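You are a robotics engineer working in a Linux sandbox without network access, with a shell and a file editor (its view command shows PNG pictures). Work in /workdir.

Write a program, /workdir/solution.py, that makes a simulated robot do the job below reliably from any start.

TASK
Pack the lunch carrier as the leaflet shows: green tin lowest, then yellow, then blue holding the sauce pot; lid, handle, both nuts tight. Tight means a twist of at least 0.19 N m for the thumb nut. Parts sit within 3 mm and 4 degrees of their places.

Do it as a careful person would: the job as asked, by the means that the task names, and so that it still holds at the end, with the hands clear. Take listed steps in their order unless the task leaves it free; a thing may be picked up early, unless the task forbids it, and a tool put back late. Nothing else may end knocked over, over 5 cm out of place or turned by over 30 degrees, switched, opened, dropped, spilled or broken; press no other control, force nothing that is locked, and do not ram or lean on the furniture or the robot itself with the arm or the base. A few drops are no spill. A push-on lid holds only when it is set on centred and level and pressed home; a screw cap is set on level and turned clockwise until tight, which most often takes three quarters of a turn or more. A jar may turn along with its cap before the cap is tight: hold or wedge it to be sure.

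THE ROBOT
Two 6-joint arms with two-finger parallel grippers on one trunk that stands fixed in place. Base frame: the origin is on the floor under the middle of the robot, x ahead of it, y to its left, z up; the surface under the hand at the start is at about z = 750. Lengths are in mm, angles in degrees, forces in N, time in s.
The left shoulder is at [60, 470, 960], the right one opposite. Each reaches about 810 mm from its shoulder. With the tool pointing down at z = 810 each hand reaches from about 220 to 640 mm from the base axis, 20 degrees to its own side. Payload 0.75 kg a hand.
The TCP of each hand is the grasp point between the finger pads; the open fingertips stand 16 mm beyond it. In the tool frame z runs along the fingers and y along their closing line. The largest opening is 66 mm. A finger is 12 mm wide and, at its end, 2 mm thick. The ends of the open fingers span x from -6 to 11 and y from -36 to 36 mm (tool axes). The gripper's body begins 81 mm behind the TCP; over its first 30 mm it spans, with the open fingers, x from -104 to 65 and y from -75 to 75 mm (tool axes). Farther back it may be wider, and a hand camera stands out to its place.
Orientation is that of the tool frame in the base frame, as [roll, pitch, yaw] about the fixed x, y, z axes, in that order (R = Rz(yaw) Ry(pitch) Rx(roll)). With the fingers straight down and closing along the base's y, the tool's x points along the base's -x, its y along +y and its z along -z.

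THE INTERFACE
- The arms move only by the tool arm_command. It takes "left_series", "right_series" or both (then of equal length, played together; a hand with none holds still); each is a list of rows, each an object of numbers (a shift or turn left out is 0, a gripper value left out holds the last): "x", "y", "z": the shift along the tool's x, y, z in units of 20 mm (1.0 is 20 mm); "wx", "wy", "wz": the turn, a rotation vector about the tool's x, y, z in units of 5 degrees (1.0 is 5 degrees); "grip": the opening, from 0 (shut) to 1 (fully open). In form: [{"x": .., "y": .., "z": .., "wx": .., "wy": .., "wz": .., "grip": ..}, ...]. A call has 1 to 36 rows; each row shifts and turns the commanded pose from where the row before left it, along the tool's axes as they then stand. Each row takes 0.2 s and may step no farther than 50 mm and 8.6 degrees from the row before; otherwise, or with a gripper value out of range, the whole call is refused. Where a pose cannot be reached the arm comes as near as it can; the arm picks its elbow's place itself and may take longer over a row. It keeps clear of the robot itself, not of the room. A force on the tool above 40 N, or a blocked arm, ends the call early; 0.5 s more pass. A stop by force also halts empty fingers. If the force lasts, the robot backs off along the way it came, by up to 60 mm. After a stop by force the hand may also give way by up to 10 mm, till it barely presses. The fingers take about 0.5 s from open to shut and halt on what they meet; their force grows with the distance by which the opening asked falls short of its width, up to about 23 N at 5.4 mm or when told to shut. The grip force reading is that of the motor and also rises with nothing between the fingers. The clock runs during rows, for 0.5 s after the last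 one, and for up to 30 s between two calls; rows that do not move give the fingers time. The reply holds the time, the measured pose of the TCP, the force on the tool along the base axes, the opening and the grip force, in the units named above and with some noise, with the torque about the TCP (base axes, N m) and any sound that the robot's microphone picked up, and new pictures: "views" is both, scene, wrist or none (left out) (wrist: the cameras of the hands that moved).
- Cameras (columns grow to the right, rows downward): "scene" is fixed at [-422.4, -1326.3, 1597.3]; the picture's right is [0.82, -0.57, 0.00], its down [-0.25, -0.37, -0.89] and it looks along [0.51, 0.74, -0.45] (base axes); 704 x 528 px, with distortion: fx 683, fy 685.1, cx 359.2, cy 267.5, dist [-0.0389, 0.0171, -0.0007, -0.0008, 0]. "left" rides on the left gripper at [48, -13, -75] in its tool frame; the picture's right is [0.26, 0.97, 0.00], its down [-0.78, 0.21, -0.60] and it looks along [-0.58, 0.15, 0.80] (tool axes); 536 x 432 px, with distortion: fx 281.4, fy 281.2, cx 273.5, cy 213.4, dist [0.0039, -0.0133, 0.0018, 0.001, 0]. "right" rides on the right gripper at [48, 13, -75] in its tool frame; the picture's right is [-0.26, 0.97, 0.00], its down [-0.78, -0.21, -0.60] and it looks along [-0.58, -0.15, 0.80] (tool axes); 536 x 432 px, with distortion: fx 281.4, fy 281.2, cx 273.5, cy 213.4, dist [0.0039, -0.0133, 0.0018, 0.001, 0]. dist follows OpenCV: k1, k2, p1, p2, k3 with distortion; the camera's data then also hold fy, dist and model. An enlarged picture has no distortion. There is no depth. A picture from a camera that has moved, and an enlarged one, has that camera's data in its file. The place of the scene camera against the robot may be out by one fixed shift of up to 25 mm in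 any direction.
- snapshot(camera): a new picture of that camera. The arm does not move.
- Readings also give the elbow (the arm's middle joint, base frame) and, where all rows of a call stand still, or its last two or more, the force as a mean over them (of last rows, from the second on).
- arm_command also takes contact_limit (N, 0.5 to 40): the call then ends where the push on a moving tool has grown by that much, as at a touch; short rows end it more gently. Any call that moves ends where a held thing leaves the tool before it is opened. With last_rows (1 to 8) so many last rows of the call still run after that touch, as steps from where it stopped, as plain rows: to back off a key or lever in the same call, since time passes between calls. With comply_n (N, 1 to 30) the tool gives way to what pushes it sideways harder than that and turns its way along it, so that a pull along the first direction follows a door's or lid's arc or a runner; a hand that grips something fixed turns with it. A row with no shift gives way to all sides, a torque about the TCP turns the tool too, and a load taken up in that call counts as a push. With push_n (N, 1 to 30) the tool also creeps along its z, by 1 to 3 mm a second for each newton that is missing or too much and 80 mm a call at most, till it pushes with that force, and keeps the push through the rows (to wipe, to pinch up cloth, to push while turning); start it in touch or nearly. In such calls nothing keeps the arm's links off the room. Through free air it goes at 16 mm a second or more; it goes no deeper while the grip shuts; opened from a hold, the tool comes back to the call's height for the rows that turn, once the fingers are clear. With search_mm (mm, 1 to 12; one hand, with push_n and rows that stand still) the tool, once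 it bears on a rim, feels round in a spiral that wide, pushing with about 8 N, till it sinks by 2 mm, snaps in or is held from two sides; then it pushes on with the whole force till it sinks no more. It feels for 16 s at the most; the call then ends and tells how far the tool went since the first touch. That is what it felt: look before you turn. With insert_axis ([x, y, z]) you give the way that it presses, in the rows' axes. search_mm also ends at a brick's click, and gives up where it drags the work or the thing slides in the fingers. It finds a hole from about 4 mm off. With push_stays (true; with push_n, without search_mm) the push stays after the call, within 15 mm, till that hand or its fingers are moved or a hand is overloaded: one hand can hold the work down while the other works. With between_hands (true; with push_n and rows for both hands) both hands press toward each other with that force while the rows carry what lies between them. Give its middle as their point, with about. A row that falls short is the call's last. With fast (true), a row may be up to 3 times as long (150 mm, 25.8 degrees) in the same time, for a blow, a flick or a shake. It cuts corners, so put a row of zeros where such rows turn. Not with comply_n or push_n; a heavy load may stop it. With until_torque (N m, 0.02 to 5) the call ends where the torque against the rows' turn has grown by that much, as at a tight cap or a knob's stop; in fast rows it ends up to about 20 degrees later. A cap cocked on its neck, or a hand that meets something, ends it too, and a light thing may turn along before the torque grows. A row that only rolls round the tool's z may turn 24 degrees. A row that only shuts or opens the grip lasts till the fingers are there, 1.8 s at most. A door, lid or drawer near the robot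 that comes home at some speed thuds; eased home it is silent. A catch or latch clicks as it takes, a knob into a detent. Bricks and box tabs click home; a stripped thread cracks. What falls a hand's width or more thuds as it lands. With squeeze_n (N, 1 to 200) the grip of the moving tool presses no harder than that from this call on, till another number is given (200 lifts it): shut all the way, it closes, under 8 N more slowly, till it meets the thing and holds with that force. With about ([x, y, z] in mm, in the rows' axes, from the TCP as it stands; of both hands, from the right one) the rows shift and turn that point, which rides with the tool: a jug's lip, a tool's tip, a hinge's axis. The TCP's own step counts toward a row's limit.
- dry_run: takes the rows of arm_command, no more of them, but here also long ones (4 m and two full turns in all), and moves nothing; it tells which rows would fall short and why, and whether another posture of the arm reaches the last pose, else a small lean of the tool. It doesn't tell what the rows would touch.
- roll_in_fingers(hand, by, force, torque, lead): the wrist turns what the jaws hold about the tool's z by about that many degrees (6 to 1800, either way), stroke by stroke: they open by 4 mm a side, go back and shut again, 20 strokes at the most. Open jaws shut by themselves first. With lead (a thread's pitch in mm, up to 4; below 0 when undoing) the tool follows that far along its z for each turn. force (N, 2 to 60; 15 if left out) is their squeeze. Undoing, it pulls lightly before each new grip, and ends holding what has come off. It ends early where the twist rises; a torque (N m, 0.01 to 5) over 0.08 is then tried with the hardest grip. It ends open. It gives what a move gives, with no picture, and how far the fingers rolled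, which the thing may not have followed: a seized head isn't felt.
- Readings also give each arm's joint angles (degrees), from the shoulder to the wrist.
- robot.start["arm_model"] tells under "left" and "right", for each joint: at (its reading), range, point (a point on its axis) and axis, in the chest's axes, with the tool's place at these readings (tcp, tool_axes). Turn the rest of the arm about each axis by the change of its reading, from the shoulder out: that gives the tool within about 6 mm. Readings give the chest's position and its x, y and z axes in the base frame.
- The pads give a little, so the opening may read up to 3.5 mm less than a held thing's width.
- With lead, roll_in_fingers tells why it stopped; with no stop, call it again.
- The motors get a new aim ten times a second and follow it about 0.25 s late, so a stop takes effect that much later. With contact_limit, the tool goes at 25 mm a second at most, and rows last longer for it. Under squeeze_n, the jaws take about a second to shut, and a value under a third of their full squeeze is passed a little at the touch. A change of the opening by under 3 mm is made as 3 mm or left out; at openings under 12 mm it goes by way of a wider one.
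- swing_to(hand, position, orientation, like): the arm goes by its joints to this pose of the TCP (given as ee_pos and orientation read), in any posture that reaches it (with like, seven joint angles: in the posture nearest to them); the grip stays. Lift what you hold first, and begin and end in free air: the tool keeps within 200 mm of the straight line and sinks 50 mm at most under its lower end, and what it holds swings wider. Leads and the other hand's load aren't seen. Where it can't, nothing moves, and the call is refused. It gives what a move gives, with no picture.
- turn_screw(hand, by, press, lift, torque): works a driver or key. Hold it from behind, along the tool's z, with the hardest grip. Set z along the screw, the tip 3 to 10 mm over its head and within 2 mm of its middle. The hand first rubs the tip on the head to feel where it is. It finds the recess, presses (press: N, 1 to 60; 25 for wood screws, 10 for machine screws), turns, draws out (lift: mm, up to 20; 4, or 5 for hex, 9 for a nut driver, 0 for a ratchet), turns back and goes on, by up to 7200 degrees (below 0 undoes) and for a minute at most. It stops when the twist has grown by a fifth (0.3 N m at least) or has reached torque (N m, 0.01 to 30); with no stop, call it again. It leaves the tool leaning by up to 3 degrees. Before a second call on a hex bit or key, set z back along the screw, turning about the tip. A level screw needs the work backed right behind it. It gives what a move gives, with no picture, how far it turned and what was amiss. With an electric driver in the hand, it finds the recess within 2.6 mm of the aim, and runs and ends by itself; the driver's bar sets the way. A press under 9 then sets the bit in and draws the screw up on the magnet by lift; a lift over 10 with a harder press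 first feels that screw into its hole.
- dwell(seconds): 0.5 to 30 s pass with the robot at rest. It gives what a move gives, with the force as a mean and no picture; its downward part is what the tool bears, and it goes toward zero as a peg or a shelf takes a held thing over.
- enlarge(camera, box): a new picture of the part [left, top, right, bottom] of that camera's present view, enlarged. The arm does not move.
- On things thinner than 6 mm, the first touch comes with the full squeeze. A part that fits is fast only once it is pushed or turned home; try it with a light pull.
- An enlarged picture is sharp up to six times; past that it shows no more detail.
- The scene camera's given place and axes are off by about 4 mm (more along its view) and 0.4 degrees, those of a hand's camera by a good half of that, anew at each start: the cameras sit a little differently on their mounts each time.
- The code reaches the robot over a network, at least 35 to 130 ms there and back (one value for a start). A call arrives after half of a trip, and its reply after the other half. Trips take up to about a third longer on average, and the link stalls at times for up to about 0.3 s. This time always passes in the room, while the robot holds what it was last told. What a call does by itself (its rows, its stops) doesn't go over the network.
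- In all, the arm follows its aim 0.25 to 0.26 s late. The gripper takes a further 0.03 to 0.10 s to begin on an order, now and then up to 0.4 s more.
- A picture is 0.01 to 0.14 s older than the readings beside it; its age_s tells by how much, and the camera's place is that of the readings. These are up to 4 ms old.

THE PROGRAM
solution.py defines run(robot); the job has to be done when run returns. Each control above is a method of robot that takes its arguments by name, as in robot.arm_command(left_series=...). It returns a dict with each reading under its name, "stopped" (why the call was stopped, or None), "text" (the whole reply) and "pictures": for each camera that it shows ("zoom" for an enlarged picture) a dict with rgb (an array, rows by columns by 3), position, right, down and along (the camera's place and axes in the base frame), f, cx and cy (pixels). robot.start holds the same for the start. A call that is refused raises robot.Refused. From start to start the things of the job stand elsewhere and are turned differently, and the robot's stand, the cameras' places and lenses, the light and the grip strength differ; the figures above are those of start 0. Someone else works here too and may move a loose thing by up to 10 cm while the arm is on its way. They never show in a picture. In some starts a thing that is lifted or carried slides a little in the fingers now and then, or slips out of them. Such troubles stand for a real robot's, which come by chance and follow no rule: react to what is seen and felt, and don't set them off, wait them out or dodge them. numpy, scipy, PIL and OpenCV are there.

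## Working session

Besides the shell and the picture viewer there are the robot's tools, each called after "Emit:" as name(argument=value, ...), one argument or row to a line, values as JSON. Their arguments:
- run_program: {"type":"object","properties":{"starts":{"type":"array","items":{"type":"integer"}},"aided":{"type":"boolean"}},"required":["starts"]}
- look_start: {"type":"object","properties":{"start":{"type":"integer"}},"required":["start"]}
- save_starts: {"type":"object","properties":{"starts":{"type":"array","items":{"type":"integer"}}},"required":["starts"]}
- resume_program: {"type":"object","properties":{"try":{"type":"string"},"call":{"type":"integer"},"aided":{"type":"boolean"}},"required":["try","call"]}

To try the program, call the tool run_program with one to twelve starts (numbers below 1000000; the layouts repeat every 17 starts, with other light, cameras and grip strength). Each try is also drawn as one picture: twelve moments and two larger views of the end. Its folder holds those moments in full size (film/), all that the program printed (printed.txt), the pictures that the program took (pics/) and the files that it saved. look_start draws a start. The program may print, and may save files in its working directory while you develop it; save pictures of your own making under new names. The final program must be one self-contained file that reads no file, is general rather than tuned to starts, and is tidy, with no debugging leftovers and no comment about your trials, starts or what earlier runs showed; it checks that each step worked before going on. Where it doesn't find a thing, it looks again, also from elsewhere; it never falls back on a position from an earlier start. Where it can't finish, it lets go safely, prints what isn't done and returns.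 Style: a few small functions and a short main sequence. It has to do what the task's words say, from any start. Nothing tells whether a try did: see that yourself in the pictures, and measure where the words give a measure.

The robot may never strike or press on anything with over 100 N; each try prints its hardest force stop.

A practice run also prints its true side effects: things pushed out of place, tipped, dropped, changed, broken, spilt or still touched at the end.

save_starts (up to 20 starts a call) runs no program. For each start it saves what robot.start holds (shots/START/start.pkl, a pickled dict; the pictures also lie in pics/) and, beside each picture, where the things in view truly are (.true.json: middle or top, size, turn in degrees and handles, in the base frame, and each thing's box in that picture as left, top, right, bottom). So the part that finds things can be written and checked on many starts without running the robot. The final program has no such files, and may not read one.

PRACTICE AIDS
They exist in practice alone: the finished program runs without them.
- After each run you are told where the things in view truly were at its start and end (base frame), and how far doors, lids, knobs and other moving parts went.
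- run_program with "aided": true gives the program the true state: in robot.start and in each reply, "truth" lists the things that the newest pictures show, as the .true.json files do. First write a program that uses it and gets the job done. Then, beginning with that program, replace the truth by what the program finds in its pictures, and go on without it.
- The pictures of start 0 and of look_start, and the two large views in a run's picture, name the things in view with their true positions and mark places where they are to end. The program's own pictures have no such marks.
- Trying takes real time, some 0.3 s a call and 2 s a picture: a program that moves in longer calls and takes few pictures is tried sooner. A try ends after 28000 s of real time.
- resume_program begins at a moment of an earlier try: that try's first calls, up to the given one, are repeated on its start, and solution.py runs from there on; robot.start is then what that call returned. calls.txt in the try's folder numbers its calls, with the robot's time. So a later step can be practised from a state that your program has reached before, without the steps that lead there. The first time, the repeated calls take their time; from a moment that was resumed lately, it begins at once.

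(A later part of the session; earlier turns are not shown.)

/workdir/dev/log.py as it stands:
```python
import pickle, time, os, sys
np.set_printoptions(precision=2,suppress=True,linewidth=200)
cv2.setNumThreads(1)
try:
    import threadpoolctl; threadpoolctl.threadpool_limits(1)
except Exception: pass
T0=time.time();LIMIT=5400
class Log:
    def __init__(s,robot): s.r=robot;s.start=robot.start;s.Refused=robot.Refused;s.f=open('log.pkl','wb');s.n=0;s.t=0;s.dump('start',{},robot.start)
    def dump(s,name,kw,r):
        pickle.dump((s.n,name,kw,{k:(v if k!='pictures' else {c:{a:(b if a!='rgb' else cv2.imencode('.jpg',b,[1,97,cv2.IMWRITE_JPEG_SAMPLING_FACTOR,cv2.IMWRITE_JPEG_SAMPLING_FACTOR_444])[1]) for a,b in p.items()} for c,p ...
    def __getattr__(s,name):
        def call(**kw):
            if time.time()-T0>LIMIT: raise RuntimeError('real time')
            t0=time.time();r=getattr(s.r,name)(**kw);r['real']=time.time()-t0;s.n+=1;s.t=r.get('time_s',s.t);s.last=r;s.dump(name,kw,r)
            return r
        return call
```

```bash
cd /workdir; cat src/h_*.py src/i_*.py
```

```text
# ------------------------------------------------------------------------------- finding

MAP_CORNER, MAP_SIZE, MAP_STEP = np.array([130, -680]), (680, 320), 2
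SEEN_FROM_ABOVE = {
    TIN: (Shape().circle(51, 42), None), LID: (Shape().circle(52, 8), None),
    FRAME: (Shape().circle(56, 5), None),
    HANDLE: (Shape().slab(oblong(-79, 79, 10), 6, 8).circle(4, 8, 68).circle(4, 8, -68), None),
    POT: (Shape().circle(18, 21), -25), NUT: (Shape().circle(13, 10), 50),
}
PAINT = {  # a tin is told by its lugs, as its wall takes on the colour of the board
    TIN: np.r_[ring(7.5, 35, ROD_X), ring(7.5, 35, -ROD_X)],
    POT: np.r_[ring(12, 23), ring(18, 20)], NUT: np.r_[ring(9, 14), ring(13, 9)],
}


def top_view(view, height):
    """The picture as a map of the plane at that height over the board; blank where not seen."""
    y, x = np.indices(MAP_SIZE) * MAP_STEP + MAP_CORNER[::-1, None, None]
    view.T = view.where()
    pixels = view.project(np.dstack([x, y, np.full(MAP_SIZE, BOARD_TOP + height)]))
    inside = ((pixels > 0) & (pixels < view.size - 1)).all(2, keepdims=True)
    return np.where(inside, sample(view.rgb, pixels), np.nan)


def slide(image, points, values):
    """The mean agreement of a map with values at points, for each place of their origin."""
    template, corner = stencil(points / MAP_STEP, values)
    edges = [(-c, c + n - 1) for c, n in zip(corner[::-1], template.shape)]
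    image = np.pad(np.nan_to_num(image).astype(np.float32), [*edges, (0, 0)])
    return cv2.matchTemplate(image, template, cv2.TM_CCORR)


def yellow_oblong(images):
    """The pose at which the board's outline best borders on less yellow surroundings."""
    rises = np.array([np.dstack(slopes_of(image, 3)) for image in images])
    rises /= norm(rises, axis=3, keepdims=True) + 30
    rises = np.nansum(rises, 0) / (np.isfinite(rises).sum(0) + 0.5)
    fits = []
    for yaw in np.arange(-15, 15.1, 0.75):
        turn = pose(turn=yaw * Z)
        points, inward = apply(turn, BOARD.skin), apply(turn, np.cross(Z, BOARD.wires[:, 3:6]))
        _, score, _, place = cv2.minMaxLoc(slide(rises, points[:, :2], inward[:, :2]))
        fits.append((score, yaw, place))
    _, yaw, place = max(fits)
    return pose((*(MAP_CORNER + np.multiply(place, MAP_STEP)), BOARD_TOP), yaw * Z)


def find_board(views):
    """A second pass leaves out what is much duller than the board, such as the table's edge."""
    images = [np.maximum(top_view(view, 0) @ (0, 1, -0.8), 0) for view in views]
    x, y = ((yellow_oblong(images)[:2, 3] - MAP_CORNER) / MAP_STEP).astype(int)
    middles = [np.r_[0, i[max(y - 150, 0):y + 150, max(x - 40, 0):x + 40].flat] for i in images]
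    return yellow_oblong([np.maximum(i, 0.65 * np.nanmedian(m)) for i, m in zip(images, middles)])


def tint(rgb):
    """Hue as the angle of a complex number, and strength of colour as its length."""
    return rgb @ np.exp(2j * np.pi / 3 * np.arange(3)) / (rgb.max(-1) + 20)


def hunches(view, shape):
    """Places in a picture that look like the shape from above, the likeliest first."""
    outline, hue = SEEN_FROM_ABOVE[shape]
    image = top_view(view, outline.skin[0, 2])
    grain, scores = grain_of(image, 1.2), 0
    for yaw in range(0, 180, 5 if shape is HANDLE else 180):
        turn = pose(turn=yaw * Z)[:2, :2].T
        normals = -doubled(outline.wires[:, 3:5] @ turn)
        scores = np.maximum(scores, slide(grain, outline.wires[:, :2] @ turn, normals))
    colour = tint(cv2.GaussianBlur(np.nan_to_num(image), (0, 0), 3))
    if shape is not TIN:
        like = 0.5 - abs(colour) if hue is None else np.real(colour * np.exp(-1j * np.radians(hue)))
        scores = scores * np.clip(0.4 + 2 * like, 0, 1)
    peaks = np.argwhere((scores == cv2.dilate(scores, np.ones((21, 21)))) & (scores > 0.25))
    return [(scores[y, x], np.r_[MAP_CORNER + MAP_STEP * np.array([x, y]), BOARD_TOP])
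            for y, x in sorted(peaks, key=lambda peak: -scores[tuple(peak)])]


def attitudes(shape, place):
    """The ways in which a thing may lie at a place."""
    if shape not in (NUT, POT):
        return [pose(place, yaw * Z) for yaw in range(0, 180, 4)]
    turns = [0 * X, 180 * X, *np.vstack([ring(tilt, 0, count=16) for tilt in (20, 38, 55, 90)])]
    return [pose(place + shape.middle, turn) @ pose(-shape.middle) for turn in turns]


def hue_fits(view, thing, T):
    """Whether the thing's paint shows, and has its colour."""
    if thing.hue is None:
        return True
    points = apply(T, PAINT[thing.shape])
    colours = tint(sample(view.rgb, view.project(points)[None])[0].astype(float))
    colour = colours[view.shows(points, [(thing.shape, T)])].sum()
    off = np.angle(colour * np.exp(-1j * np.radians(thing.hue)), deg=True)
    return abs(colour) > 1 and abs(off) < 35


def identify(world, arm, wanted, place):
    """Look closely at a place for one of the wanted things, all of one shape."""
    shape = wanted[0].shape
    view = snap(world, arm, wanted[0], pose(place), 20)
    fit = view.find(shape, attitudes(shape, place), 20, 8, CERTAIN)
    doubt = 10 + 250 / shape.size + 20 / (1 + arm.sights)
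    if fit and abs(apply(fit.T, shape.skin)[:, 2].min() - (BOARD_TOP + TABLE_TOP) / 2) < doubt:
        for thing in wanted:
            if hue_fits(view, thing, fit.T):
                return note(world, arm, thing, view, fit)
    return False


def look_round(world, arm, thing):
    """Look for a large thing far round where it should be, then closely at the likeliest place."""
    T = thing.where()
    for reach, yaws, least in ((120, range(-88, 89, 4), 0), (12, (0, 4, -4), CERTAIN)):
        view = snap(world, arm, thing, T, reach)
        fit = view.find(thing.shape, [T @ pose(turn=yaw * Z) for yaw in yaws], reach, 5, least)
        if not fit:
            return False
        T = fit.T
    return hue_fits(view, thing, T) and note(world, arm, thing, view, fit)


def scan(world, arm, centre, shapes):
    """Look down on a part of the table for missing things of these shapes."""
    face(world, arm, centre, [(world.board, world.board_pose())], (65, 90), (370, 430))
    view = snap(world, arm)
    check_some(world, arm, 1)
    for shape in shapes:
        view.bodies, tries = world.bodies(), 0
        for score, place in hunches(view, shape) if world.missing(shape) else []:
            beside = abs(apply(inv(world.board_pose()), place)[:2]) - BOARD_HALF
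            near = norm(place - centre) < 330 and (beside.max() < 70 or not world.board.local)
            likely = score > (0.3 if shape in (NUT, POT) else 0.45) + 0.03 * tries
            shows = view.shows(place + ring(shape.size / 2, 8)).mean() > 0.8
            if world.missing(shape) and near and likely and shows and tries < 3:
                identify(world, arm, world.missing(shape), place)
                tries += 1
    return view


def search(world, around=None):
    """Scan the board, from ever new places, until all things are found."""
    first = 0 if around is None else apply(inv(world.board_pose()), around)[1]
    for along in [first, *sorted((-330, -120, 120, 330), key=lambda y: abs(y - first))] * 3:
        if not world.missing():
            return
        centre = apply(world.board_pose(), (0, along, 0))
        arm = world.nearer_arm(centre)
        park(world, arm.other)
        scan(world, arm, centre, SEEN_FROM_ABOVE)
    if world.missing():
        names = ", ".join(thing.name for thing in world.missing())
        for thing in world.loose():
            if world.missing(thing.shape):  # it may have been taken for the missing one
                thing.local = None
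        raise Trouble("cannot find: " + names)


def check_some(world, arm, count):
    """Look at some of the large known things in view, to learn how the camera truly stands."""
    camera = arm.where() @ arm.gaze
    ranked = []
    for thing in world.things:
        if thing.local and not thing.shape.small:
            subject = thing.shape, thing.where()
            share = share_in_view(camera, subject, world.bodies(thing))
            ranked.append((share - norm(camera[:3, 3] - subject[1][:3, 3]) / 1500, thing))
    for rank, thing in sorted(ranked, key=lambda item: -item[0])[:count]:
        if rank > 0.45:
            look(world, arm, thing, 12 + 40 / (1 + arm.sights / 3))


def calibrate(world, arm):
    """Look at the things from postures as unlike as can be."""
    large = [thing for thing in world.things if thing.shape in (TIN, LID, FRAME)]
    near = sorted(large, key=lambda thing: norm(thing.where()[:3, 3] - arm.shoulder))[:3]
    visited = [arm.goal]
    for thing in near + near[1::-1]:
        T = thing.where()
        face(world, arm, apply(T, thing.shape.middle), [(thing, T)], (30, 85), (200, 330),
             lambda q, _: min(norm((q - p) / [60, 60, 80, 60, 50, 120]) for p in visited))
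        visited.append(arm.goal)
        check_some(world, arm, 2)
    park(world, arm)


def survey(world):
    """Find the board and all things, and learn the errors of both arms."""
    views = []
    for arm in world.arms:
        park(world, arm)
    for arm in world.arms:
        for y in (340, 110):
            centre = apply(world.board_pose(), (0, -y * arm.sign, 0))
            views.append(scan(world, arm, centre, (TIN, FRAME, LID)))
        park(world, arm)
    world.put(world.board, find_board(views))
    search(world)
    for arm in world.arms:
        park(world, arm.other)
        calibrate(world, arm)
    world.put(world.board, find_board(views))
    world.parts[6:] = sorted(world.parts[6:], key=lambda nut: nut.where()[1, 3])
    return True


# ------------------------------------------------------------------------------ planning

ROD_REACH = 556  # from a shoulder, with the hand upright over the end of a rod
BARRED = 100  # a cost that rules a choice out
Hold = namedtuple("Hold", "arm grasp worth place roll", defaults=(0, None, None))


@lru_cache(None)
def grasps(shape, leans=(0, 15, 30, 44)):
    """Tool poses in a thing's own frame, the most upright ones first."""
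    if shape is TIN:
        bearings = [b for b in range(0, 360, 15) if 40 < b % 180 < 140]
        holds = [pose(turn=b * Z) @ pose((51, 0, 35), 90 * Z) for b in bearings]
    elif shape is FRAME:
        holds = [pose((x, 0, 125), yaw * Z) for x in (ROD_X, -ROD_X) for yaw in (90, 70, 110)]
    elif shape is LID:
        holds = [pose((x, 0, z), yaw * Z) for z, yaw in ((14.5, 0), (20, 90)) for x in (66, -66)]
    elif shape is HANDLE:
        holds = [pose(39.5 * Z, sideways * X) @ pose(-3.5 * Z) for sideways in (0, 30, -30)]
    else:
        holds = [pose((11 if shape is NUT else 20) * Z, yaw * Z) for yaw in range(0, 180, 15)]
    return [hold @ pose(turn=flip * Z) @ pose(turn=turn * Y) @ inv(pose(PAD, 180 * X))
            for lean in leans for turn, hold, flip in product({lean, -lean}, holds, (0, 180))]


def opening_for(shape):
    return GRIP_WIDTH[shape] + {NUT: 9, POT: 14}.get(shape, 20)


def room_for(world, arm, shape, tool, height, cloud):
    """The room (mm) left to a hand that comes straight down from a height to a pose."""
    hand, room = hand_shape(round(opening_for(shape))), 12
    for h in np.linspace(height, 0, 2 + int(height / 60)):
        q = arm.joints(raised(tool, h))
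        if q is None or room < 1:
            return 0
        bodies = [(hand, raised(tool, h)), (FOREARM, arm.links(q)[2])]
        stretch = (UPPER + FORE) * (1 - np.cos(np.radians(q[2] - BEND) / 2)) / 3
        room = min(room, stretch, world.clearance(bodies, cloud, False), *q - LOWEST, *HIGHEST - q)
    return room


def all_holds(world, thing):
    """The lid and the handle are held best with the fingers closing straight across them.

    After setbacks, other holds than the best get their chance.
    """
    askew, whim = 20 * (thing.shape in (LID, HANDLE)), max(0, world.setbacks - 1) / 3
    return [Hold(arm, grasp, askew * (abs(grasp[1, 1]) - 1) + whim * world.dice.normal())
            for arm in world.arms for grasp in grasps(thing.shape)]


def usable(world, thing, holds, places, height=LIFT, spare=SPARE):
    """Those of the holds that serve with the thing at any of the places, the best first."""
    cloud, found = world.cloud(thing, *world.arms), []
    for (arm, grasp, worth, _, old_roll), T in product(holds, places):
        room = room_for(world, arm, thing.shape, T @ grasp, height, cloud)
        if room >= spare:
            roll = arm.solve(T @ grasp)[5]
            twist = 0 if old_roll is None else abs(roll - old_roll)
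            worth -= 40 / room + angle(grasp[:3, 2], -Z) / 15 + (twist / 110) ** 2
            found.append(Hold(arm, grasp, worth, T, roll))
    return sorted(found, key=lambda hold: -hold.worth)


def standing(thing):
    """The pose by which to take a thing.

    A small round one that leans rights itself when it is set down.  One that lies on its side has
    to be turned most of the way, and one that is upside down is first laid on its side.
    """
    T = thing.where()
    tilt = angle(T[:3, 2], Z)
    if thing.shape.small and tilt > 135:
        T = swung(T, T[:3, 2], -Z - X / 50, apply(T, thing.shape.middle))
    most = 60 if tilt < 60 else 30 if tilt < 135 else 95
    return righted(thing.shape, T, most * thing.shape.small)


def takes(world, thing):
    """The holds by which a thing can be taken from where it lies, the best first.

    The fingers close across the lean of a small thing, best with the camera seeing its top.
    A tin is best held on the side toward the board's middle, as it would roll that way if it fell.
    """
    T, holds = standing(thing), []
    lean = (inv(T) @ thing.where())[:2, 2] * thing.shape.small
    inward = (world.board_pose() - T)[0, 3] * T[0, :3] * (thing.shape is TIN)
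    for arm, grasp, worth, *_ in all_holds(world, thing):
        eye = unit(raised(grasp @ arm.mount, LIFT)[:3, 3])
        worth += 4 * eye[:2] @ lean + inward @ grasp[:3, 3] / 1500
        if abs(grasp[:2, 1] @ lean) < (0.14 if world.setbacks < 2 else 0.27):
            holds.append(Hold(arm, grasp, worth))
    return usable(world, thing, holds, [T])


def footprint(shape, poses):
    """The centres and radii of circles that cover the shape at each of the poses."""
    along = np.array([0] if shape.small else [0, -66, -44, -22, 22, 44, 66])
    radii = np.where(along == 0, max(shape.skin[:, 1].max(), 15), 15)
    return poses[..., None, :2, 3] + along[:, None] * poses[..., None, :2, 0], radii


def overlap(world, shape, poses, other, T):
    """At which poses a shape would crowd another.  After setbacks, things may lie closer."""
    (a, radii), (b, other_radii) = footprint(shape, poses), footprint(other, T)
    gaps = norm(a[..., None, :] - b, axis=-1) - radii[:, None] - other_radii
    return gaps.min((-1, -2)) < np.interp(world.setbacks, (1, 3), (18, 10))


@lru_cache(None)
def board_grid(shape):
    yaws = range(0, 360, 360 if shape.small else 15)
    grid = product(range(-88, 89, 8), range(-400, 401, 16), yaws)
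    poses = np.array([pose((x, y, 0), yaw * Z) for x, y, yaw in grid])
    centres, radii = footprint(shape, poses)
    return poses[(abs(centres) + 0.6 * radii[:, None] < BOARD_HALF - (8, 25)).all((1, 2))]


def turns_of(shape, T):
    """A round thing may be set down turned any way."""
    return [T @ pose(turn=yaw * Z) for yaw in range(0, 360, 30 if shape.small else 360)]


def spots(world, thing):
    """Poses for a thing all over the board, and how many other things are in the way of each.

    After setbacks these count for more, each by chance, so that other moves come up.
    """
    poses = world.board_pose() @ board_grid(thing.shape)
    if thing is not world.frame:
        poses = poses[~overlap(world, thing.shape, poses, FRAME, world.frame.where())]
    others = world.bodies(thing, *world.arms, *world.stacked())
    weights = 1 + max(0, world.setbacks - 1) * world.dice.random(len(others))
    return poses, weights @ [overlap(world, thing.shape, poses, *other) for other in others]


def in_the_way(world, thing, T):
    others = [other for other in world.loose() if other is not thing]
    return [other for other in others if overlap(world, thing.shape, T, other.shape, other.where())]


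def reach(arm, poses):
    return norm(poses[..., :2, 3] - apply(arm.seat(), arm.shoulder)[:2], axis=-1)


def strain(holds, poses):
    """A cost for how far an arm must lean or stretch to hold a thing at each of the poses."""
    costs = np.full(len(poses), np.inf)
    for arm, grasp, *_ in holds:
        wrists = poses[:, :3] @ grasp @ (0, 0, -HAND, 1) + LIFT * Z
        span = norm(wrists - apply(arm.seat(), arm.shoulder), axis=1)
        cost = angle(grasp[:3, 2], -Z) / 40 + np.maximum(span - 560, 0) / 60 + BARRED * (span > 592)
        costs = np.minimum(costs, cost)
    return costs


def detour(thing, poses):
    """A cost for how far a thing has to be carried and turned."""
    T = thing.where()
    turn = 1 - poses[:, :3, 0] @ T[:3, 0]
    return norm(poses[:, :3, 3] - T[:3, 3], axis=1) / 400 + turn / 2


def cheapest(poses, costs):
    """Poses by rising cost, leaving out those very like one given before."""
    costs = np.array(costs, float)
    while costs.min() < BARRED:
        T = poses[costs.argmin()]
        yield T
        costs[norm(apply(T, 60 * X) - poses[:, :3] @ (60, 0, 0, 1), axis=1) < 22] += 0.5
        costs[(poses == T).all((1, 2))] = np.inf


def moves(world, thing, cost, suits=lambda T: True):
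    """Holds that move a thing to spots that suit, cheapest first, each with what lies there."""
    holds = takes(world, thing)
    poses, crowd = spots(world, thing)
    costs = cost(poses, crowd) + detour(thing, poses) + strain(holds, poses)
    for T in islice(cheapest(poses, costs), 60):
        blockers, turns = in_the_way(world, thing, T), turns_of(thing.shape, T)
        some = holds[::len(holds) * len(turns) // 500 + 1]
        with world.imagining(blockers):
            found = suits(T) and usable(world, thing, some, turns)
        if found:
            yield found[0], blockers


def rods_in_reach(world, poses, spare):
    ends = [poses @ pose(x * X) for x in (ROD_X, -ROD_X)]
    nearer = np.min([[reach(arm, T) for T in ends] for arm in world.arms], 0)
    return nearer.max(0) < ROD_REACH - spare
```

```bash
cd /workdir; cat src/j_*.py
```

```text
# ------------------------------------------------------------------------------ handling


def go_to(world, arm, T):
    q = arm.joints(T)
    if q is None:
        raise Trouble(f"out of the {arm.side} arm's reach")
    arm.realign()
    travel(world, arm, q)
    arm.check_load()


def rise(arm, height=LIFT):
    arm.follow([lifted(arm, arm.goal, h) for h in np.arange(5, max(height, 5) + 1, 5)])


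def trim(arm, miss, across, along):
    """Ease the tool on until it misses by no more than so many mm across and in height.

    miss gives the sideways misses and, last, that in height.  The wrist, which has little
    friction, makes up for the former, and the shoulder for the latter.
    """
    for attempt in range(20):
        error, patience = miss(arm.q), 1.07 ** attempt
        level = abs(error[-1]) < along * patience
        if level and abs(error[:-1]).max() < across * patience:
            return
        J = np.transpose([(miss(arm.q + joint / 10) - error) * 10 for joint in np.eye(6)])
        step, wrist = DIP * (0 if level else -0.85 * error[-1] / J[-1, 1]), J[:-1, 3:]
        step[3:] = inv(wrist.T @ wrist + 0.1 * np.eye(3)) @ -wrist.T @ (error + J @ step)[:-1]
        arm.ease(np.clip(step, -2, 2))
        arm.check_load()
    raise Trouble(f"the {arm.side} hand does not get to its place")


def come_down(arm, T):
    """Bring the empty fingers down to a pose."""
    arm.glide(raised(T, 20), 6)
    arm.glide(raised(T, 1), 4, learn=0)
    trim(arm, lambda q: apply(arm.tool(q) - T, 10 * Z), 1, 1.3)


def approach(world, thing, hold):
    """Take a last look at a thing and bring the open fingers down round it."""
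    arm, planned = hold.arm, standing(thing) @ hold.grasp
    arm.grip(opening_for(thing.shape))
    go_to(world, arm, raised(planned, LIFT))
    confirm(world, arm, thing)
    tool = standing(thing) @ hold.grasp
    if norm(six(inv(planned) @ tool)) > 8:
        raise Trouble(f"the {thing.name} has moved")
    come_down(arm, tool)
    return tool


def pick(world, thing, hold):
    """Grip a thing and lift it."""
    arm = hold.arm
    park(world, arm.other)
    tool = approach(world, thing, hold)
    arm.grip(0)
    arm.load = thing
    world.put(thing, thing.where(), arm)
    arm.check_load()
    arm.glide(raised(tool, 25))
    arm.glide(raised(tool, LIFT))
    arm.check_load()


def release(world, arm, thing, holder=None):
    arm.load = None
    world.put(thing, thing.where(), holder)
    arm.grip(opening_for(thing.shape))


def set_down(world, arm, tool):
    """Bring the tool to a pose at which its load stands on the board, and let go."""
    thing = arm.load
    go_to(world, arm, raised(tool, LIFT))
    arm.glide(raised(tool, 15))
    arm.glide(raised(tool, -1), 3, learn=0)
    arm.check_load()
    release(world, arm, thing)
    arm.glide(raised(tool, LIFT), 8)
    world.put(thing, laid(thing.shape, thing.where()))
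    confirm(world, arm, thing)


def shift(world, thing, choices, wanted=(), depth=2):
    """Make the first of some moves that can be made, or first move away what lies in its way.

    wanted lists the places that are being cleared.  Tells whether anything has been moved.
    """
    for hold, blockers in islice(choices, 8):
        if not blockers:
            review(world, [t for t in world.loose() if norm((t.where() - hold.place)[:2, 3]) < 200])
            pick(world, thing, hold)
            set_down(world, hold.arm, hold.place @ hold.grasp)
            return True
        if clear_away(world, blockers[0], [*wanted, (thing.shape, hold.place)], depth - 1):
            return True
    return not wanted and make_room(world, thing)


def clear_away(world, thing, places, depth):
    """Move a thing off some places (shape and pose).  So many others in a row may make way."""
    def cost(poses, crowd):
        taken = [overlap(world, thing.shape, poses, *p) for p in [*places, (FRAME, world.site)]]
        return BARRED * sum(taken) + (2 if depth else BARRED) * crowd

    return shift(world, thing, moves(world, thing, cost), places, depth)


def make_room(world, thing):
    """Move away one of the parts that lie close round a thing."""
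    place = TIN, thing.where()
    others = [part for part in world.parts if part is not thing and not part.holder]
    near = [part for part in others if overlap(world, part.shape, part.where(), *place)]
    return any(clear_away(world, part, [place], depth) for depth in (1, 2) for part in near)
```

```bash
cd /workdir; cat src/k_*.py src/l_*.py
```

```text
# ------------------------------------------------------------------------------- the job

SEATS = {"green tin": 6.3, "yellow tin": 44.4, "blue tin": 82.5, "sauce pot": 12.4,
         "lid": 120.6, "handle": 140.6, "nut": 149}  # heights over the foot of the part's base
RING_TOP = 20
HOVER = 30
STROKE = 310  # by which the wrist turns a nut at a time
PITCH = 1
THREAD = 5.3  # left to go after the stroke that starts a nut
TIGHT, UTMOST = 0.21, 0.4  # twists in N m
ON_NUT = raised(grasps(NUT)[0], 2.5)  # high enough for the fingertips to pass over the handle


def seats(world, part):
    """The poses in its base at which a part may end.  The first nut takes the rod on the right."""
    place = SEATS[part.name] * Z
    if part.shape is NUT:
        taken = [nut.local()[0, 3] for nut in world.stacked()[6:] if nut is not part]
        place -= np.copysign(ROD_X, [*taken, world.frame.where()[1, 0]][0]) * X
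    return [pose(place, yaw * Z) for yaw in range(0, 360, 60 if part.shape.small else 180)]


def entry_height(part):
    """How far above its seat a part meets the rods, or the pot its ring."""
    return (RING_TOP if part.shape is POT else ROD_TOP) - SEATS[part.name] - HOLE_FOOT[part.shape]


@contextmanager
def foreseeing(world, site, part):
    """Plan for a while as if the frame stood at a site and it were this part's turn."""
    before = [(thing, thing.local, thing.holder) for thing in world.things]
    world.frame.local = Guess(site.copy)
    for earlier in world.parts[:world.parts.index(part)]:
        if earlier in world.loose():
            earlier.local = Guess(seats(world, earlier)[0].copy)
            earlier.holder = world.base(earlier)
    try:
        yield
    finally:
        for thing, local, holder in before:
            thing.local, thing.holder = local, holder


def fitting(world, part, holds):
    """Those of the holds by which a part can be put in its place, the best first."""
    goals = [world.base(part).where() @ seat for seat in seats(world, part)]
    spare = SPARE
    if part.shape is NUT:  # the hand must stand upright, even if that takes the arm's full length
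        holds, spare = [hold for hold in holds if angle(hold.grasp[:3, 2], -Z) < 1], SPARE / 3
    return usable(world, part, holds, goals, entry_height(part) + HOVER, spare)


def direct_holds(world, part):
    """The holds that take a part from where it lies straight to its place."""
    return fitting(world, part, takes(world, part)) if part.flat or not part.shape.small else []


def relays(world, part, site, roundabout=True):
    """Moves of a part to where a direct hold brings it to the frame at a site.

    Roundabout moves follow: to where a hand that could fit the part can at least get it,
    or just nearer to the robot.
    """
    def suits(T):
        with foreseeing(world, site, part):
            return usable(world, part, gives, [T], spare=2 * SPARE)

    with foreseeing(world, site, part):
        gives = fitting(world, part, all_holds(world, part))
    yield from moves(world, part, lambda poses, crowd: crowd + 2 * strain(gives, poses)
                     + BARRED * overlap(world, part.shape, poses, FRAME, site), suits)
    if roundabout:
        arms = {hold.arm for hold in gives} - {hold.arm for hold in takes(world, part)}
        gets = [hold for hold in all_holds(world, part) if hold.arm in arms]
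        yield from moves(world, part, lambda poses, crowd: crowd + strain(gets, poses),
                         lambda T: usable(world, part, gets, [T], spare=2 * SPARE))
        far = norm(part.where()[:2, 3]) - 100
        yield from moves(world, part, lambda poses, crowd:
                         crowd + BARRED * (norm(poses[:, :2, 3], axis=1) > far))


def workable(world, site, margin=2):
    """Whether at a site one hand can turn each nut from above while the other holds the carrier.

    After setbacks, a smaller margin has to do.
    """
    nuts = [site @ pose((x, 0, SEATS["nut"])) for x in (ROD_X, -ROD_X)]
    margin /= 1 + world.setbacks
    with foreseeing(world, site, world.parts[6]):
        return (norm(six(inv(site) @ laid(FRAME, site))) < 3
                and rods_in_reach(world, site, 3 * margin)
                and all(list(lug_holds(world, T, SPARE + margin)) for T in nuts))


def choose_site(world):
    """Choose where the frame is to stand: best between the arms, with a rod toward each."""
    def cost(poses, crowd):
        farther = np.max([reach(arm, poses) for arm in world.arms], 0, initial=585)
        askew = poses[:, 0, 0] ** 2
        return BARRED * ~rods_in_reach(world, poses, 2) + crowd + farther / 25 + 3 * askew

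    review(world, world.things)
    world.site = world.frame.where()
    if workable(world, world.site):
        return True
    for hold, _ in moves(world, world.frame, cost, lambda T: workable(world, T)):
        world.site = hold.place
        return True
    raise Trouble("no place for the frame within reach")


def prepare(world, part):
    """Move a low part now if the packed frame would later be in the way of getting it."""
    site = world.site
    with foreseeing(world, site, part):
        if not overlap(world, part.shape, part.where(), FRAME, site):
            if direct_holds(world, part) or any(relays(world, part, site, roundabout=False)):
                return True
    return not shift(world, part, relays(world, part, site))


def place_frame(world):
    """Take a step toward having the frame at its site; tells whether it is there now."""
    def cost(poses, _):
        return norm((poses - world.site)[:, :2] * (ROD_X, 0, 0, 1), axis=(1, 2)) / 8

    if workable(world, world.frame.where(), 0):
        return True
    if not shift(world, world.frame, moves(world, world.frame, cost, lambda T: workable(world, T))):
        raise Trouble("no place for the frame within reach")
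    world.loosen_frame()
    review(world, [world.frame])
    return False


def tool_for(world, part, seat, height):
    """The tool pose that holds a part at a height above its seat."""
    return world.base(part).where() @ raised(seat, height) @ inv(part.local())


def off_seat(world, part, seat):
    """How far a part is beside its seat, how far above it, and how much it is tilted."""
    T = inv(world.base(part).where() @ seat) @ part.where()
    points = np.outer((1, -1), X) * ROD_X * (not part.shape.small)
    return norm((apply(T, points) - points)[:, :2], axis=1).max(), T[2, 3], angle(T[:3, 2], Z)


def line_up(world, arm, part, seat):
    """Hold a part so that a dip of the shoulder alone will take its holes onto the rods."""
    entry = entry_height(part)
    arm.glide(tool_for(world, part, seat, entry + HOVER - 5))
    measure(world, arm.other, part)
    holes = np.outer((1, -1), X) * ROD_X * (not part.shape.small) + HOLE_FOOT[part.shape] * Z
    dip = DIP * np.degrees(1 / reach(arm, part.where()))

    def miss(q):
        ends = apply(world.base(part).where() @ raised(seat, entry), holes)
        now, then = (apply(arm.tool(p) @ part.local(), holes) - ends for p in (q, q + dip))
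        landing = now + (then - now) * now[:, 2:] / (now - then)[:, 2:]
        return np.r_[landing[:, :2].flat, now[:, 2].min() - 6]

    tool = tool_for(world, part, seat, entry)
    arm.glide(arm.tool(arm.line(tool, tool, 1)[0] - 18 * dip), learn=0)
    for within in (1, 0.3):
        trim(arm, miss, within, 2.5)
        look(world, arm.other, part)
    trim(arm, miss, 0.6, 3.5)
    return dip


def jiggle(arm, size):
    """Move the tool to and fro by its wrist, so that its load drops into place."""
    star = arm.sway(ring(size, 0, count=7)[np.arange(8) * 3 % 7, :2])
    arm.follow([*(arm.goal + star.repeat(2, axis=0)), arm.goal], learn=0)


def seated(world, part, seat):
    limits = (4, 3, 3.5) if part.shape.small else (2.6, 1.5, 1.7)
    return np.less(off_seat(world, part, seat), limits).all()


def settle(world, arm, part, seat):
    """Shake a part into its seat, let go, and see that it is there."""
    for size in (2, 3, 4, 5):
        arm.grip(0)
        jiggle(arm, size)
        release(world, arm, part, world.base(part))
        if not (part.shape.small and look(world, arm, part) and seated(world, part, seat)):
            measure(world, arm.other, part)
        if seated(world, part, seat):
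            world.fasten(part, seat)
            return arm.glide(raised(arm.tool(arm.goal), entry_height(part) + HOVER), 8)
    raise Trouble(f"the {part.name} does not sit right")


def slide_on(world, arm, part, seat):
    """Thread a part on the rods, see that they have gone in, and let it down along them."""
    entry = entry_height(part)
    for _ in range(5):
        dip = line_up(world, arm, part, seat)
        for _ in range(2):
            arm.ease(dip * max(0, off_seat(world, part, seat)[1] - entry + 10))
        seen = look(world, arm if part.shape.small else arm.other, part)
        _, start, tilt = off_seat(world, part, seat)
        if seen and start + min(part.shape.size, ROD_X) * np.radians(tilt) < entry - 4:
            for height in np.linspace(start, min(start, 8), int(abs(start) / 30) + 2)[1:]:
                arm.glide(tool_for(world, part, seat, height), 4, learn=0.6)
            arm.glide(tool_for(world, part, seat, -5), 3, learn=0)
            return settle(world, arm, part, seat)
    raise Trouble(f"the {part.name} does not go in")


def wound_back(arm, T, grasp):
    """The turn about a nut's axis, at pose T, that leaves the wrist a full stroke to go."""
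    return pose(turn=(arm.sign * arm.solve(T @ grasp)[5] + STROKE / 2) * Z)


def on_rod(world, nut):
    beside, height, _ = off_seat(world, nut, seats(world, nut)[0])
    return beside < 9 and height < entry_height(nut) - 4


def start_nut(world, arm, nut, seat):
    """Press a nut on the end of its rod and turn it until it sinks onto the thread."""
    for _ in range(5):
        dip = line_up(world, arm, nut, seat)
        arm.ease(dip * (off_seat(world, nut, seat)[1] - entry_height(nut) + 9))
        arm.roll(STROKE / 2, dip)
        arm.check_load()
        look(world, arm, nut)
        if on_rod(world, nut):
            release(world, arm, nut, world.frame)
            return rise(arm)
        arm.roll(-STROKE / 2, -4 * dip)
        rise(arm)
    raise Trouble("the nut does not go on its rod")


def fit_part(world, part):
    """Take one step toward having the part in its place; tells whether it is there now."""
    if part in world.stacked():
        return part.fast or part.shape is NUT or refit(world, part)
    if not (world.stacked() or place_frame(world)):
        return False
    for hold in direct_holds(world, part):
        seat = inv(world.base(part).where()) @ hold.place
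        if part.shape is NUT:
            seat = seat @ wound_back(hold.arm, hold.place, hold.grasp)
        pick(world, part, hold)
        go_to(world, hold.arm, tool_for(world, part, seat, entry_height(part) + HOVER))
        (start_nut if part.shape is NUT else slide_on)(world, hold.arm, part, seat)
        return True
    if not shift(world, part, relays(world, part, world.frame.where())):
        raise Trouble(f"no way to bring the {part.name} to the frame")
    return False


def refit(world, part):
    """Go back to a part that is on the frame but has not been seen to sit right."""
    seat = max(seats(world, part), key=lambda T: T[:3, 0] @ part.local()[:3, 0])
    for hold in takes(world, part):
        park(world, hold.arm.other)
        approach(world, part, hold)
        settle(world, hold.arm, part, seat)
        return True
    raise Trouble(f"no way to take hold of the {part.name}")


def to_go(nut):
    return max(0, THREAD - PITCH * nut.turned / 360)


def on_thread(world, nut):
    """Set the guess of a nut's height by how far it has been turned, which may move the frame."""
    world.fasten(nut, pose((np.copysign(ROD_X, nut.local()[0, 3]), 0, SEATS["nut"] + to_go(nut))))
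    world.loosen_frame()


def reach_for(world, arm, nut):
    """Bring the fingers round a nut on its rod, ready for a stroke."""
    on_thread(world, nut)
    approach(world, nut, Hold(arm, wound_back(arm, nut.where(), ON_NUT) @ ON_NUT))


def stroke(world, arm, nut, turn, twist):
    """Turn a nut on and wind back; tells whether the turn was cut short by that much twist."""
    lead = DIP * np.degrees(PITCH * turn / 360 / reach(arm, nut.where()))
    arm.grip(0)
    if abs(arm.width + 1.5 - GRIP_WIDTH[NUT]) > 2.5:
        raise Trouble("the fingers have missed the nut")
    arm.roll(turn - STROKE / 2, lead, until_torque=twist)
    turned = arm.sign * arm.goal[5] + STROKE / 2
    nut.turned += turned
    arm.grip(opening_for(NUT))
    arm.roll(-STROKE / 2, learn=0.5)
    on_thread(world, nut)
    confirm(world, arm, nut)
    trim(arm, lambda q: apply(arm.tool(q) - nut.where() @ ON_NUT, PAD), 1.3, 1.5)
    return turned < turn - 0.5


def lug_holds(world, T, spare, askew=0):
    """Tool poses that grip a lug of the carrier below the sweep of the hand on a nut at T."""
    arm, lid = world.nearer_arm(T[:3, 3]).other, world.parts[4]
    holds = [Hold(arm, pose(grasp[:3, 3], askew * Z) @ pose(-grasp[:3, 3]) @ grasp)
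             for grasp in grasps(LID, (45, 60, 75, 88)) if abs(grasp[1, 1]) > 0.9]
    for hold in usable(world, lid, holds, [raised(lid.where(), h) for h in (-22, -60)], 0, spare):
        tool = hold.place @ hold.grasp
        x, y, z = apply(inv(T) @ tool, hand_shape(OPEN).skin).T
        clear = (np.hypot(x, y) > np.minimum(25 + 0.8 * z, 125)).all()
        if clear and arm.joints(tool @ pose(-LIFT * Z)) is not None:
            yield tool


def hold_carrier(world, arm, nut):
    """Grip a lug of the carrier, clear of the hand on a nut; gives the pose to draw back to."""
    tool = next((tool for askew in (0, 7, -7, 14, -14)
                 for tool in lug_holds(world, nut.where(), SPARE, askew)), None)
    if tool is None:
        raise Trouble("no way to hold the carrier")
    arm.grip(opening_for(LID))
    go_to(world, arm, tool @ pose(-LIFT * Z))
    arm.glide(tool @ pose(-20 * Z))
    arm.glide(tool, 4, learn=0)
    trim(arm, lambda q: apply(arm.tool(q) - tool, PAD), 1.5, 3)
    arm.grip(0)
    return tool @ pose(-LIFT * Z)


@contextmanager
def hand_on(world, nut):
    """Have a hand round a nut for a while; the other one keeps the carrier from turning along."""
    arm = world.nearer_arm(nut.where()[:3, 3])
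    park(world, arm)
    measure(world, arm.other, world.parts[4])
    back = hold_carrier(world, arm.other, nut)
    try:
        if arm.other.width < GRIP_WIDTH[LID] / 2:
            raise Lost(world.frame)
        reach_for(world, arm, nut)
        yield arm
        rise(arm)
    finally:
        arm.other.grip(opening_for(LID))
        arm.other.glide(back)


def run_down(world, nut):
    """Turn a nut nearly home.  Tight too early, it would lever up the other end of the lid."""
    with hand_on(world, nut) as arm:
        while to_go(nut) > 1.4:
            if stroke(world, arm, nut, STROKE, TIGHT):
                break
    return True


def nip_up(world, arm, nut):
    """Turn a snug nut on, as the twist is felt only roughly; tells whether it is tight then.

    The strokes are short, since a nut rolls out of fingers that slip on it for long.
    """
    return any(stroke(world, arm, nut, 30, twist) for twist in [UTMOST] * 4 + [TIGHT])


def tighten(world, nut):
    with hand_on(world, nut) as arm:
        tight = any(stroke(world, arm, nut, STROKE, TIGHT) and nip_up(world, arm, nut)
                    for _ in range(12))
    if not tight:
        raise Trouble("the nut does not get tight")
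    if to_go(nut) > 2.5:
        raise Trouble("the nut has jammed before it is home")
    return True


def screw_on(world, nut, turn):
    return fit_part(world, nut) and turn(world, nut)


# ---------------------------------------------------------------- when something goes wrong


def put_aside(world, arm):
    """Set what a hand holds down at the nearest free spot."""
    thing = arm.load
    poses, crowd = spots(world, thing)
    hold = Hold(arm, inv(thing.local()), roll=arm.q[5])
    for T in islice(cheapest(poses, BARRED * crowd + detour(thing, poses)), 300):
        for move in usable(world, thing, [hold], turns_of(thing.shape, T)):
            return set_down(world, arm, move.place @ move.grasp)
    raise Trouble(f"no room to set down the {thing.name}")


def over_frame(world, part):
    return norm((part.where() - world.frame.where())[:2, 3]) < ROD_X + 15


def back_off(world, arm):
    """Open a hand that holds no load, and lift it clear of the rods and of what is round it."""
    if not arm.load and arm.opening == 0:
        arm.grip(min(OPEN, arm.width + 12))
    height = LIFT
    if arm.load in world.parts and over_frame(world, arm.load):
        height = BOARD_TOP + ROD_TOP + HOVER - arm.load.where()[2, 3]
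    if arm.opening != OPEN and arm.reading[2, 3] < BOARD_TOP + 230:
        rise(arm, height)


def find_carrier(world):
    """Find the packed frame again, up to a hand's width from where it was."""
    mark = world.mark(world.frame)
    centre = apply(mark.where(), mark.shape.middle)
    for arm in (world.nearer_arm(centre), world.nearer_arm(centre).other) * 2:
        park(world, arm.other)
        face(world, arm, centre, [(mark, mark.where())], (45, 80), (300, 360))
        if look_round(world, arm, mark):
            return
    raise Lost(world.frame)


def find_again(world, thing):
    """Look for a lost thing: on the frame, if it may have fallen there, and then on the board."""
    if world.stacked() and thing in (world.frame, *world.stacked()):
        find_carrier(world)
        if thing is world.frame or thing.fast and (thing.shape is not NUT or thing.turned):
            return
    place = thing.where()[:3, 3]
    if thing.holder and thing in world.parts and over_frame(world, thing):
        seat = raised(seats(world, thing)[0], THREAD * (thing.shape is NUT))
        world.put(thing, world.base(thing).where() @ seat, world.base(thing))
        with suppress(Trouble):
            review(world, [thing])
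            return
    thing.local, thing.holder, thing.fast = None, None, False
    search(world, place)


def recover(world, trouble):
    """Get the hands free and clear, and find again what was lost."""
    lost = trouble.thing if isinstance(trouble, Lost) and trouble.thing.local else None
    for arm in world.arms:
        if arm.load and (not arm.holds_load() or arm.load.shape is NUT and on_rod(world, arm.load)):
            arm.load = None
        back_off(world, arm)
    for thing in world.things:
        if thing.holder in world.arms and thing.holder.load:
            park(world, thing.holder.other)
            put_aside(world, thing.holder)
        elif thing.holder in world.arms:
            find_again(world, thing)
    if lost and (lost in world.loose() or lost in world.stacked()):
        find_again(world, lost)
    search(world)
    if world.setbacks > 1 and not lost:
        review(world, world.loose())


def persist(world, step, *arguments):
    """Repeat a step until it tells that it is done, recovering from what goes wrong."""
    trouble, world.setbacks = None, 0
    for _ in takewhile(lambda _: world.setbacks < 7, range(24)):
        try:
            if trouble:
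                recover(world, trouble)
            trouble = None
            if step(world, *arguments):
                return True
        except (Trouble, world.robot.Refused) as error:
            trouble, world.setbacks = error, world.setbacks + 1
            print(error)
    return False


def withdraw(world):
    for arm in world.arms:
        park(world, arm)
    return True


def plan(world):
    """The steps of the job, each with its name, its function and that one's arguments."""
    yield "find the parts", survey
    yield "choose a place for the frame", choose_site
    *parts, first, second = world.parts
    yield from ((f"lay the {part.name} ready", prepare, part) for part in world.parts[3:])
    yield from ((f"put on the {part.name}", fit_part, part) for part in parts)
    yield "screw on the first nut", screw_on, first, run_down
    yield "screw on and tighten the second nut", screw_on, second, tighten
    yield "tighten the first nut", tighten, first


def run(robot):
    world = World(robot)
    steps = plan(world)
    for name, *step in steps:
        if not persist(world, *step):
            print("Not done: " + "; ".join([name, *(later for later, *_ in steps)]))
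            with suppress(Trouble, robot.Refused):
                recover(world, None)
    persist(world, withdraw)
```

```bash
cd /workdir; cp -r src src_046; cat dev/ed.py; grep -n "count\|sights" dev/log.py dev/dbg.py dev/mocklib.py dev/mock*.py | head -30; cat tmp/x144.py; cat dev/mockall.sh dev/mockall2.sh; nproc
```

```text
def _p(f):
    import glob;return f if '/' in f else glob.glob('/workdir/src/'+f+'_*.py')[0]
def sub(f,a,b,cnt=1):
    f=_p(f);s=open(f).read();assert a in s,(f,a);open(f,'w').write(s.replace(a,b,cnt))
def between(f,a,b,new):
    f=_p(f);s=open(f).read();i=s.index(a);j=s.index(b,i+1) if b else len(s);open(f,'w').write(s[:i]+new+s[j:])
dev/dbg.py:40:    with open('sights.pkl','ab') as f: pickle.dump((G['r'].n,nm(sh),v.T,C@poses[0],b and (C@b.T,b.share),[(nm(s),C@T) for s,T in v.bodies]),f)
dev/dbg.py:41:    if not r: D('  no fit',[k for k,s in globals().items() if s is sh][0],poses[0][:3,3].round(),b and '%.2f/%d'%(b.share,b.count))
dev/dbg.py:43:def note_after(r,w,a,t,v,f): D('  saw' if r else '  REFUSED %s'%six(inv(t.where())@v.where()@inv(v.T)@f.T).round(1),t.name,a.side[0],'%.2f/%d'%(f.share,f.count),'n',len((w.frame if t.fast else t).sights),'flat' if t.flat else '',t.where()[:3,3].round(1),truth_of(t))
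dev/dbg.py:49:      things=[(t.local and t.local(),ref(t.holder),{k:dict(enumerate(v.values())) if k=='sights' else v for k,v in vars(t).items() if k not in ('local','holder','shape')}) for t in [w.frame,*w.parts]],
dev/dbg.py:50:      arms=[({k:getattr(a,k) for k in ('aim','goal','way','bias','opening','sights','q','reading','width','posture')},a.load and [w.frame,*w.parts].index(a.load)) for a in w.arms])
dev/dbg.py:60:        t.local=None if T is None else b.near(T,ON_RODS if t.fast else np.repeat((1,.5) if t.sights else (15,15),3))
dev/mocklib.py:16:def look(w,a,t,reach=0): s=(w.frame if t.fast else t).sights;s[len(s)]=1;t.flat=t.where()[2,2]>.995;return True
dev/mocklib.py:16:def look(w,a,t,reach=0): s=(w.frame if t.fast else t).sights;s[len(s)]=1;t.flat=t.where()[2,2]>.995;return True
import sys; sys.path.insert(0,'/workdir/dev')
from mocklib import *
w=load(f'runs/046_start144/cp_250.pkl');arm=w.arms[0];thing=arm.load
print(arm.goal,six(thing.where()),six(thing.local()))
poses, crowd = spots(w, thing)
hold = Hold(arm, inv(thing.local()), roll=arm.q[5]);k=0
cloud=w.cloud(arm,thing)
for T in islice(cheapest(poses, BARRED * crowd + detour(thing, poses)), 300):
    for move in usable(w, thing, [hold], turns_of(thing.shape, T)):
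        q=arm.joints(raised(move.place@move.grasp,LIFT));k+=1
        if k<8: print(six(T).round(),q.round(),bool(route(w,arm,q)))
        if k==1:
            for stops in ways(w,arm,q):
                path = [q for a, b in zip(stops, stops[1:]) for q in [*sweep(arm, a, b), b] if a is not b]
                print('  ',abs(np.diff([arm.goal, *path], axis=0)).max().round(),abs(np.clip(path, LOWEST, HIGHEST) - path).max(0).round(),np.round([w.clearance(arm.bodies(q,3),cloud) for q in path]).astype(int)[::2])
cd /workdir; export OMP_NUM_THREADS=1 OPENBLAS_NUM_THREADS=1
echo "$@" | tr ' ' '\n' | xargs -P2 -n1 python dev/mock.py 2>&1 | sort -n
cd /workdir; export OMP_NUM_THREADS=1 OPENBLAS_NUM_THREADS=1
echo "$@" | tr ' ' '\n' | xargs -P2 -n1 python dev/mock2.py 2>&1 | sort -n
2
```

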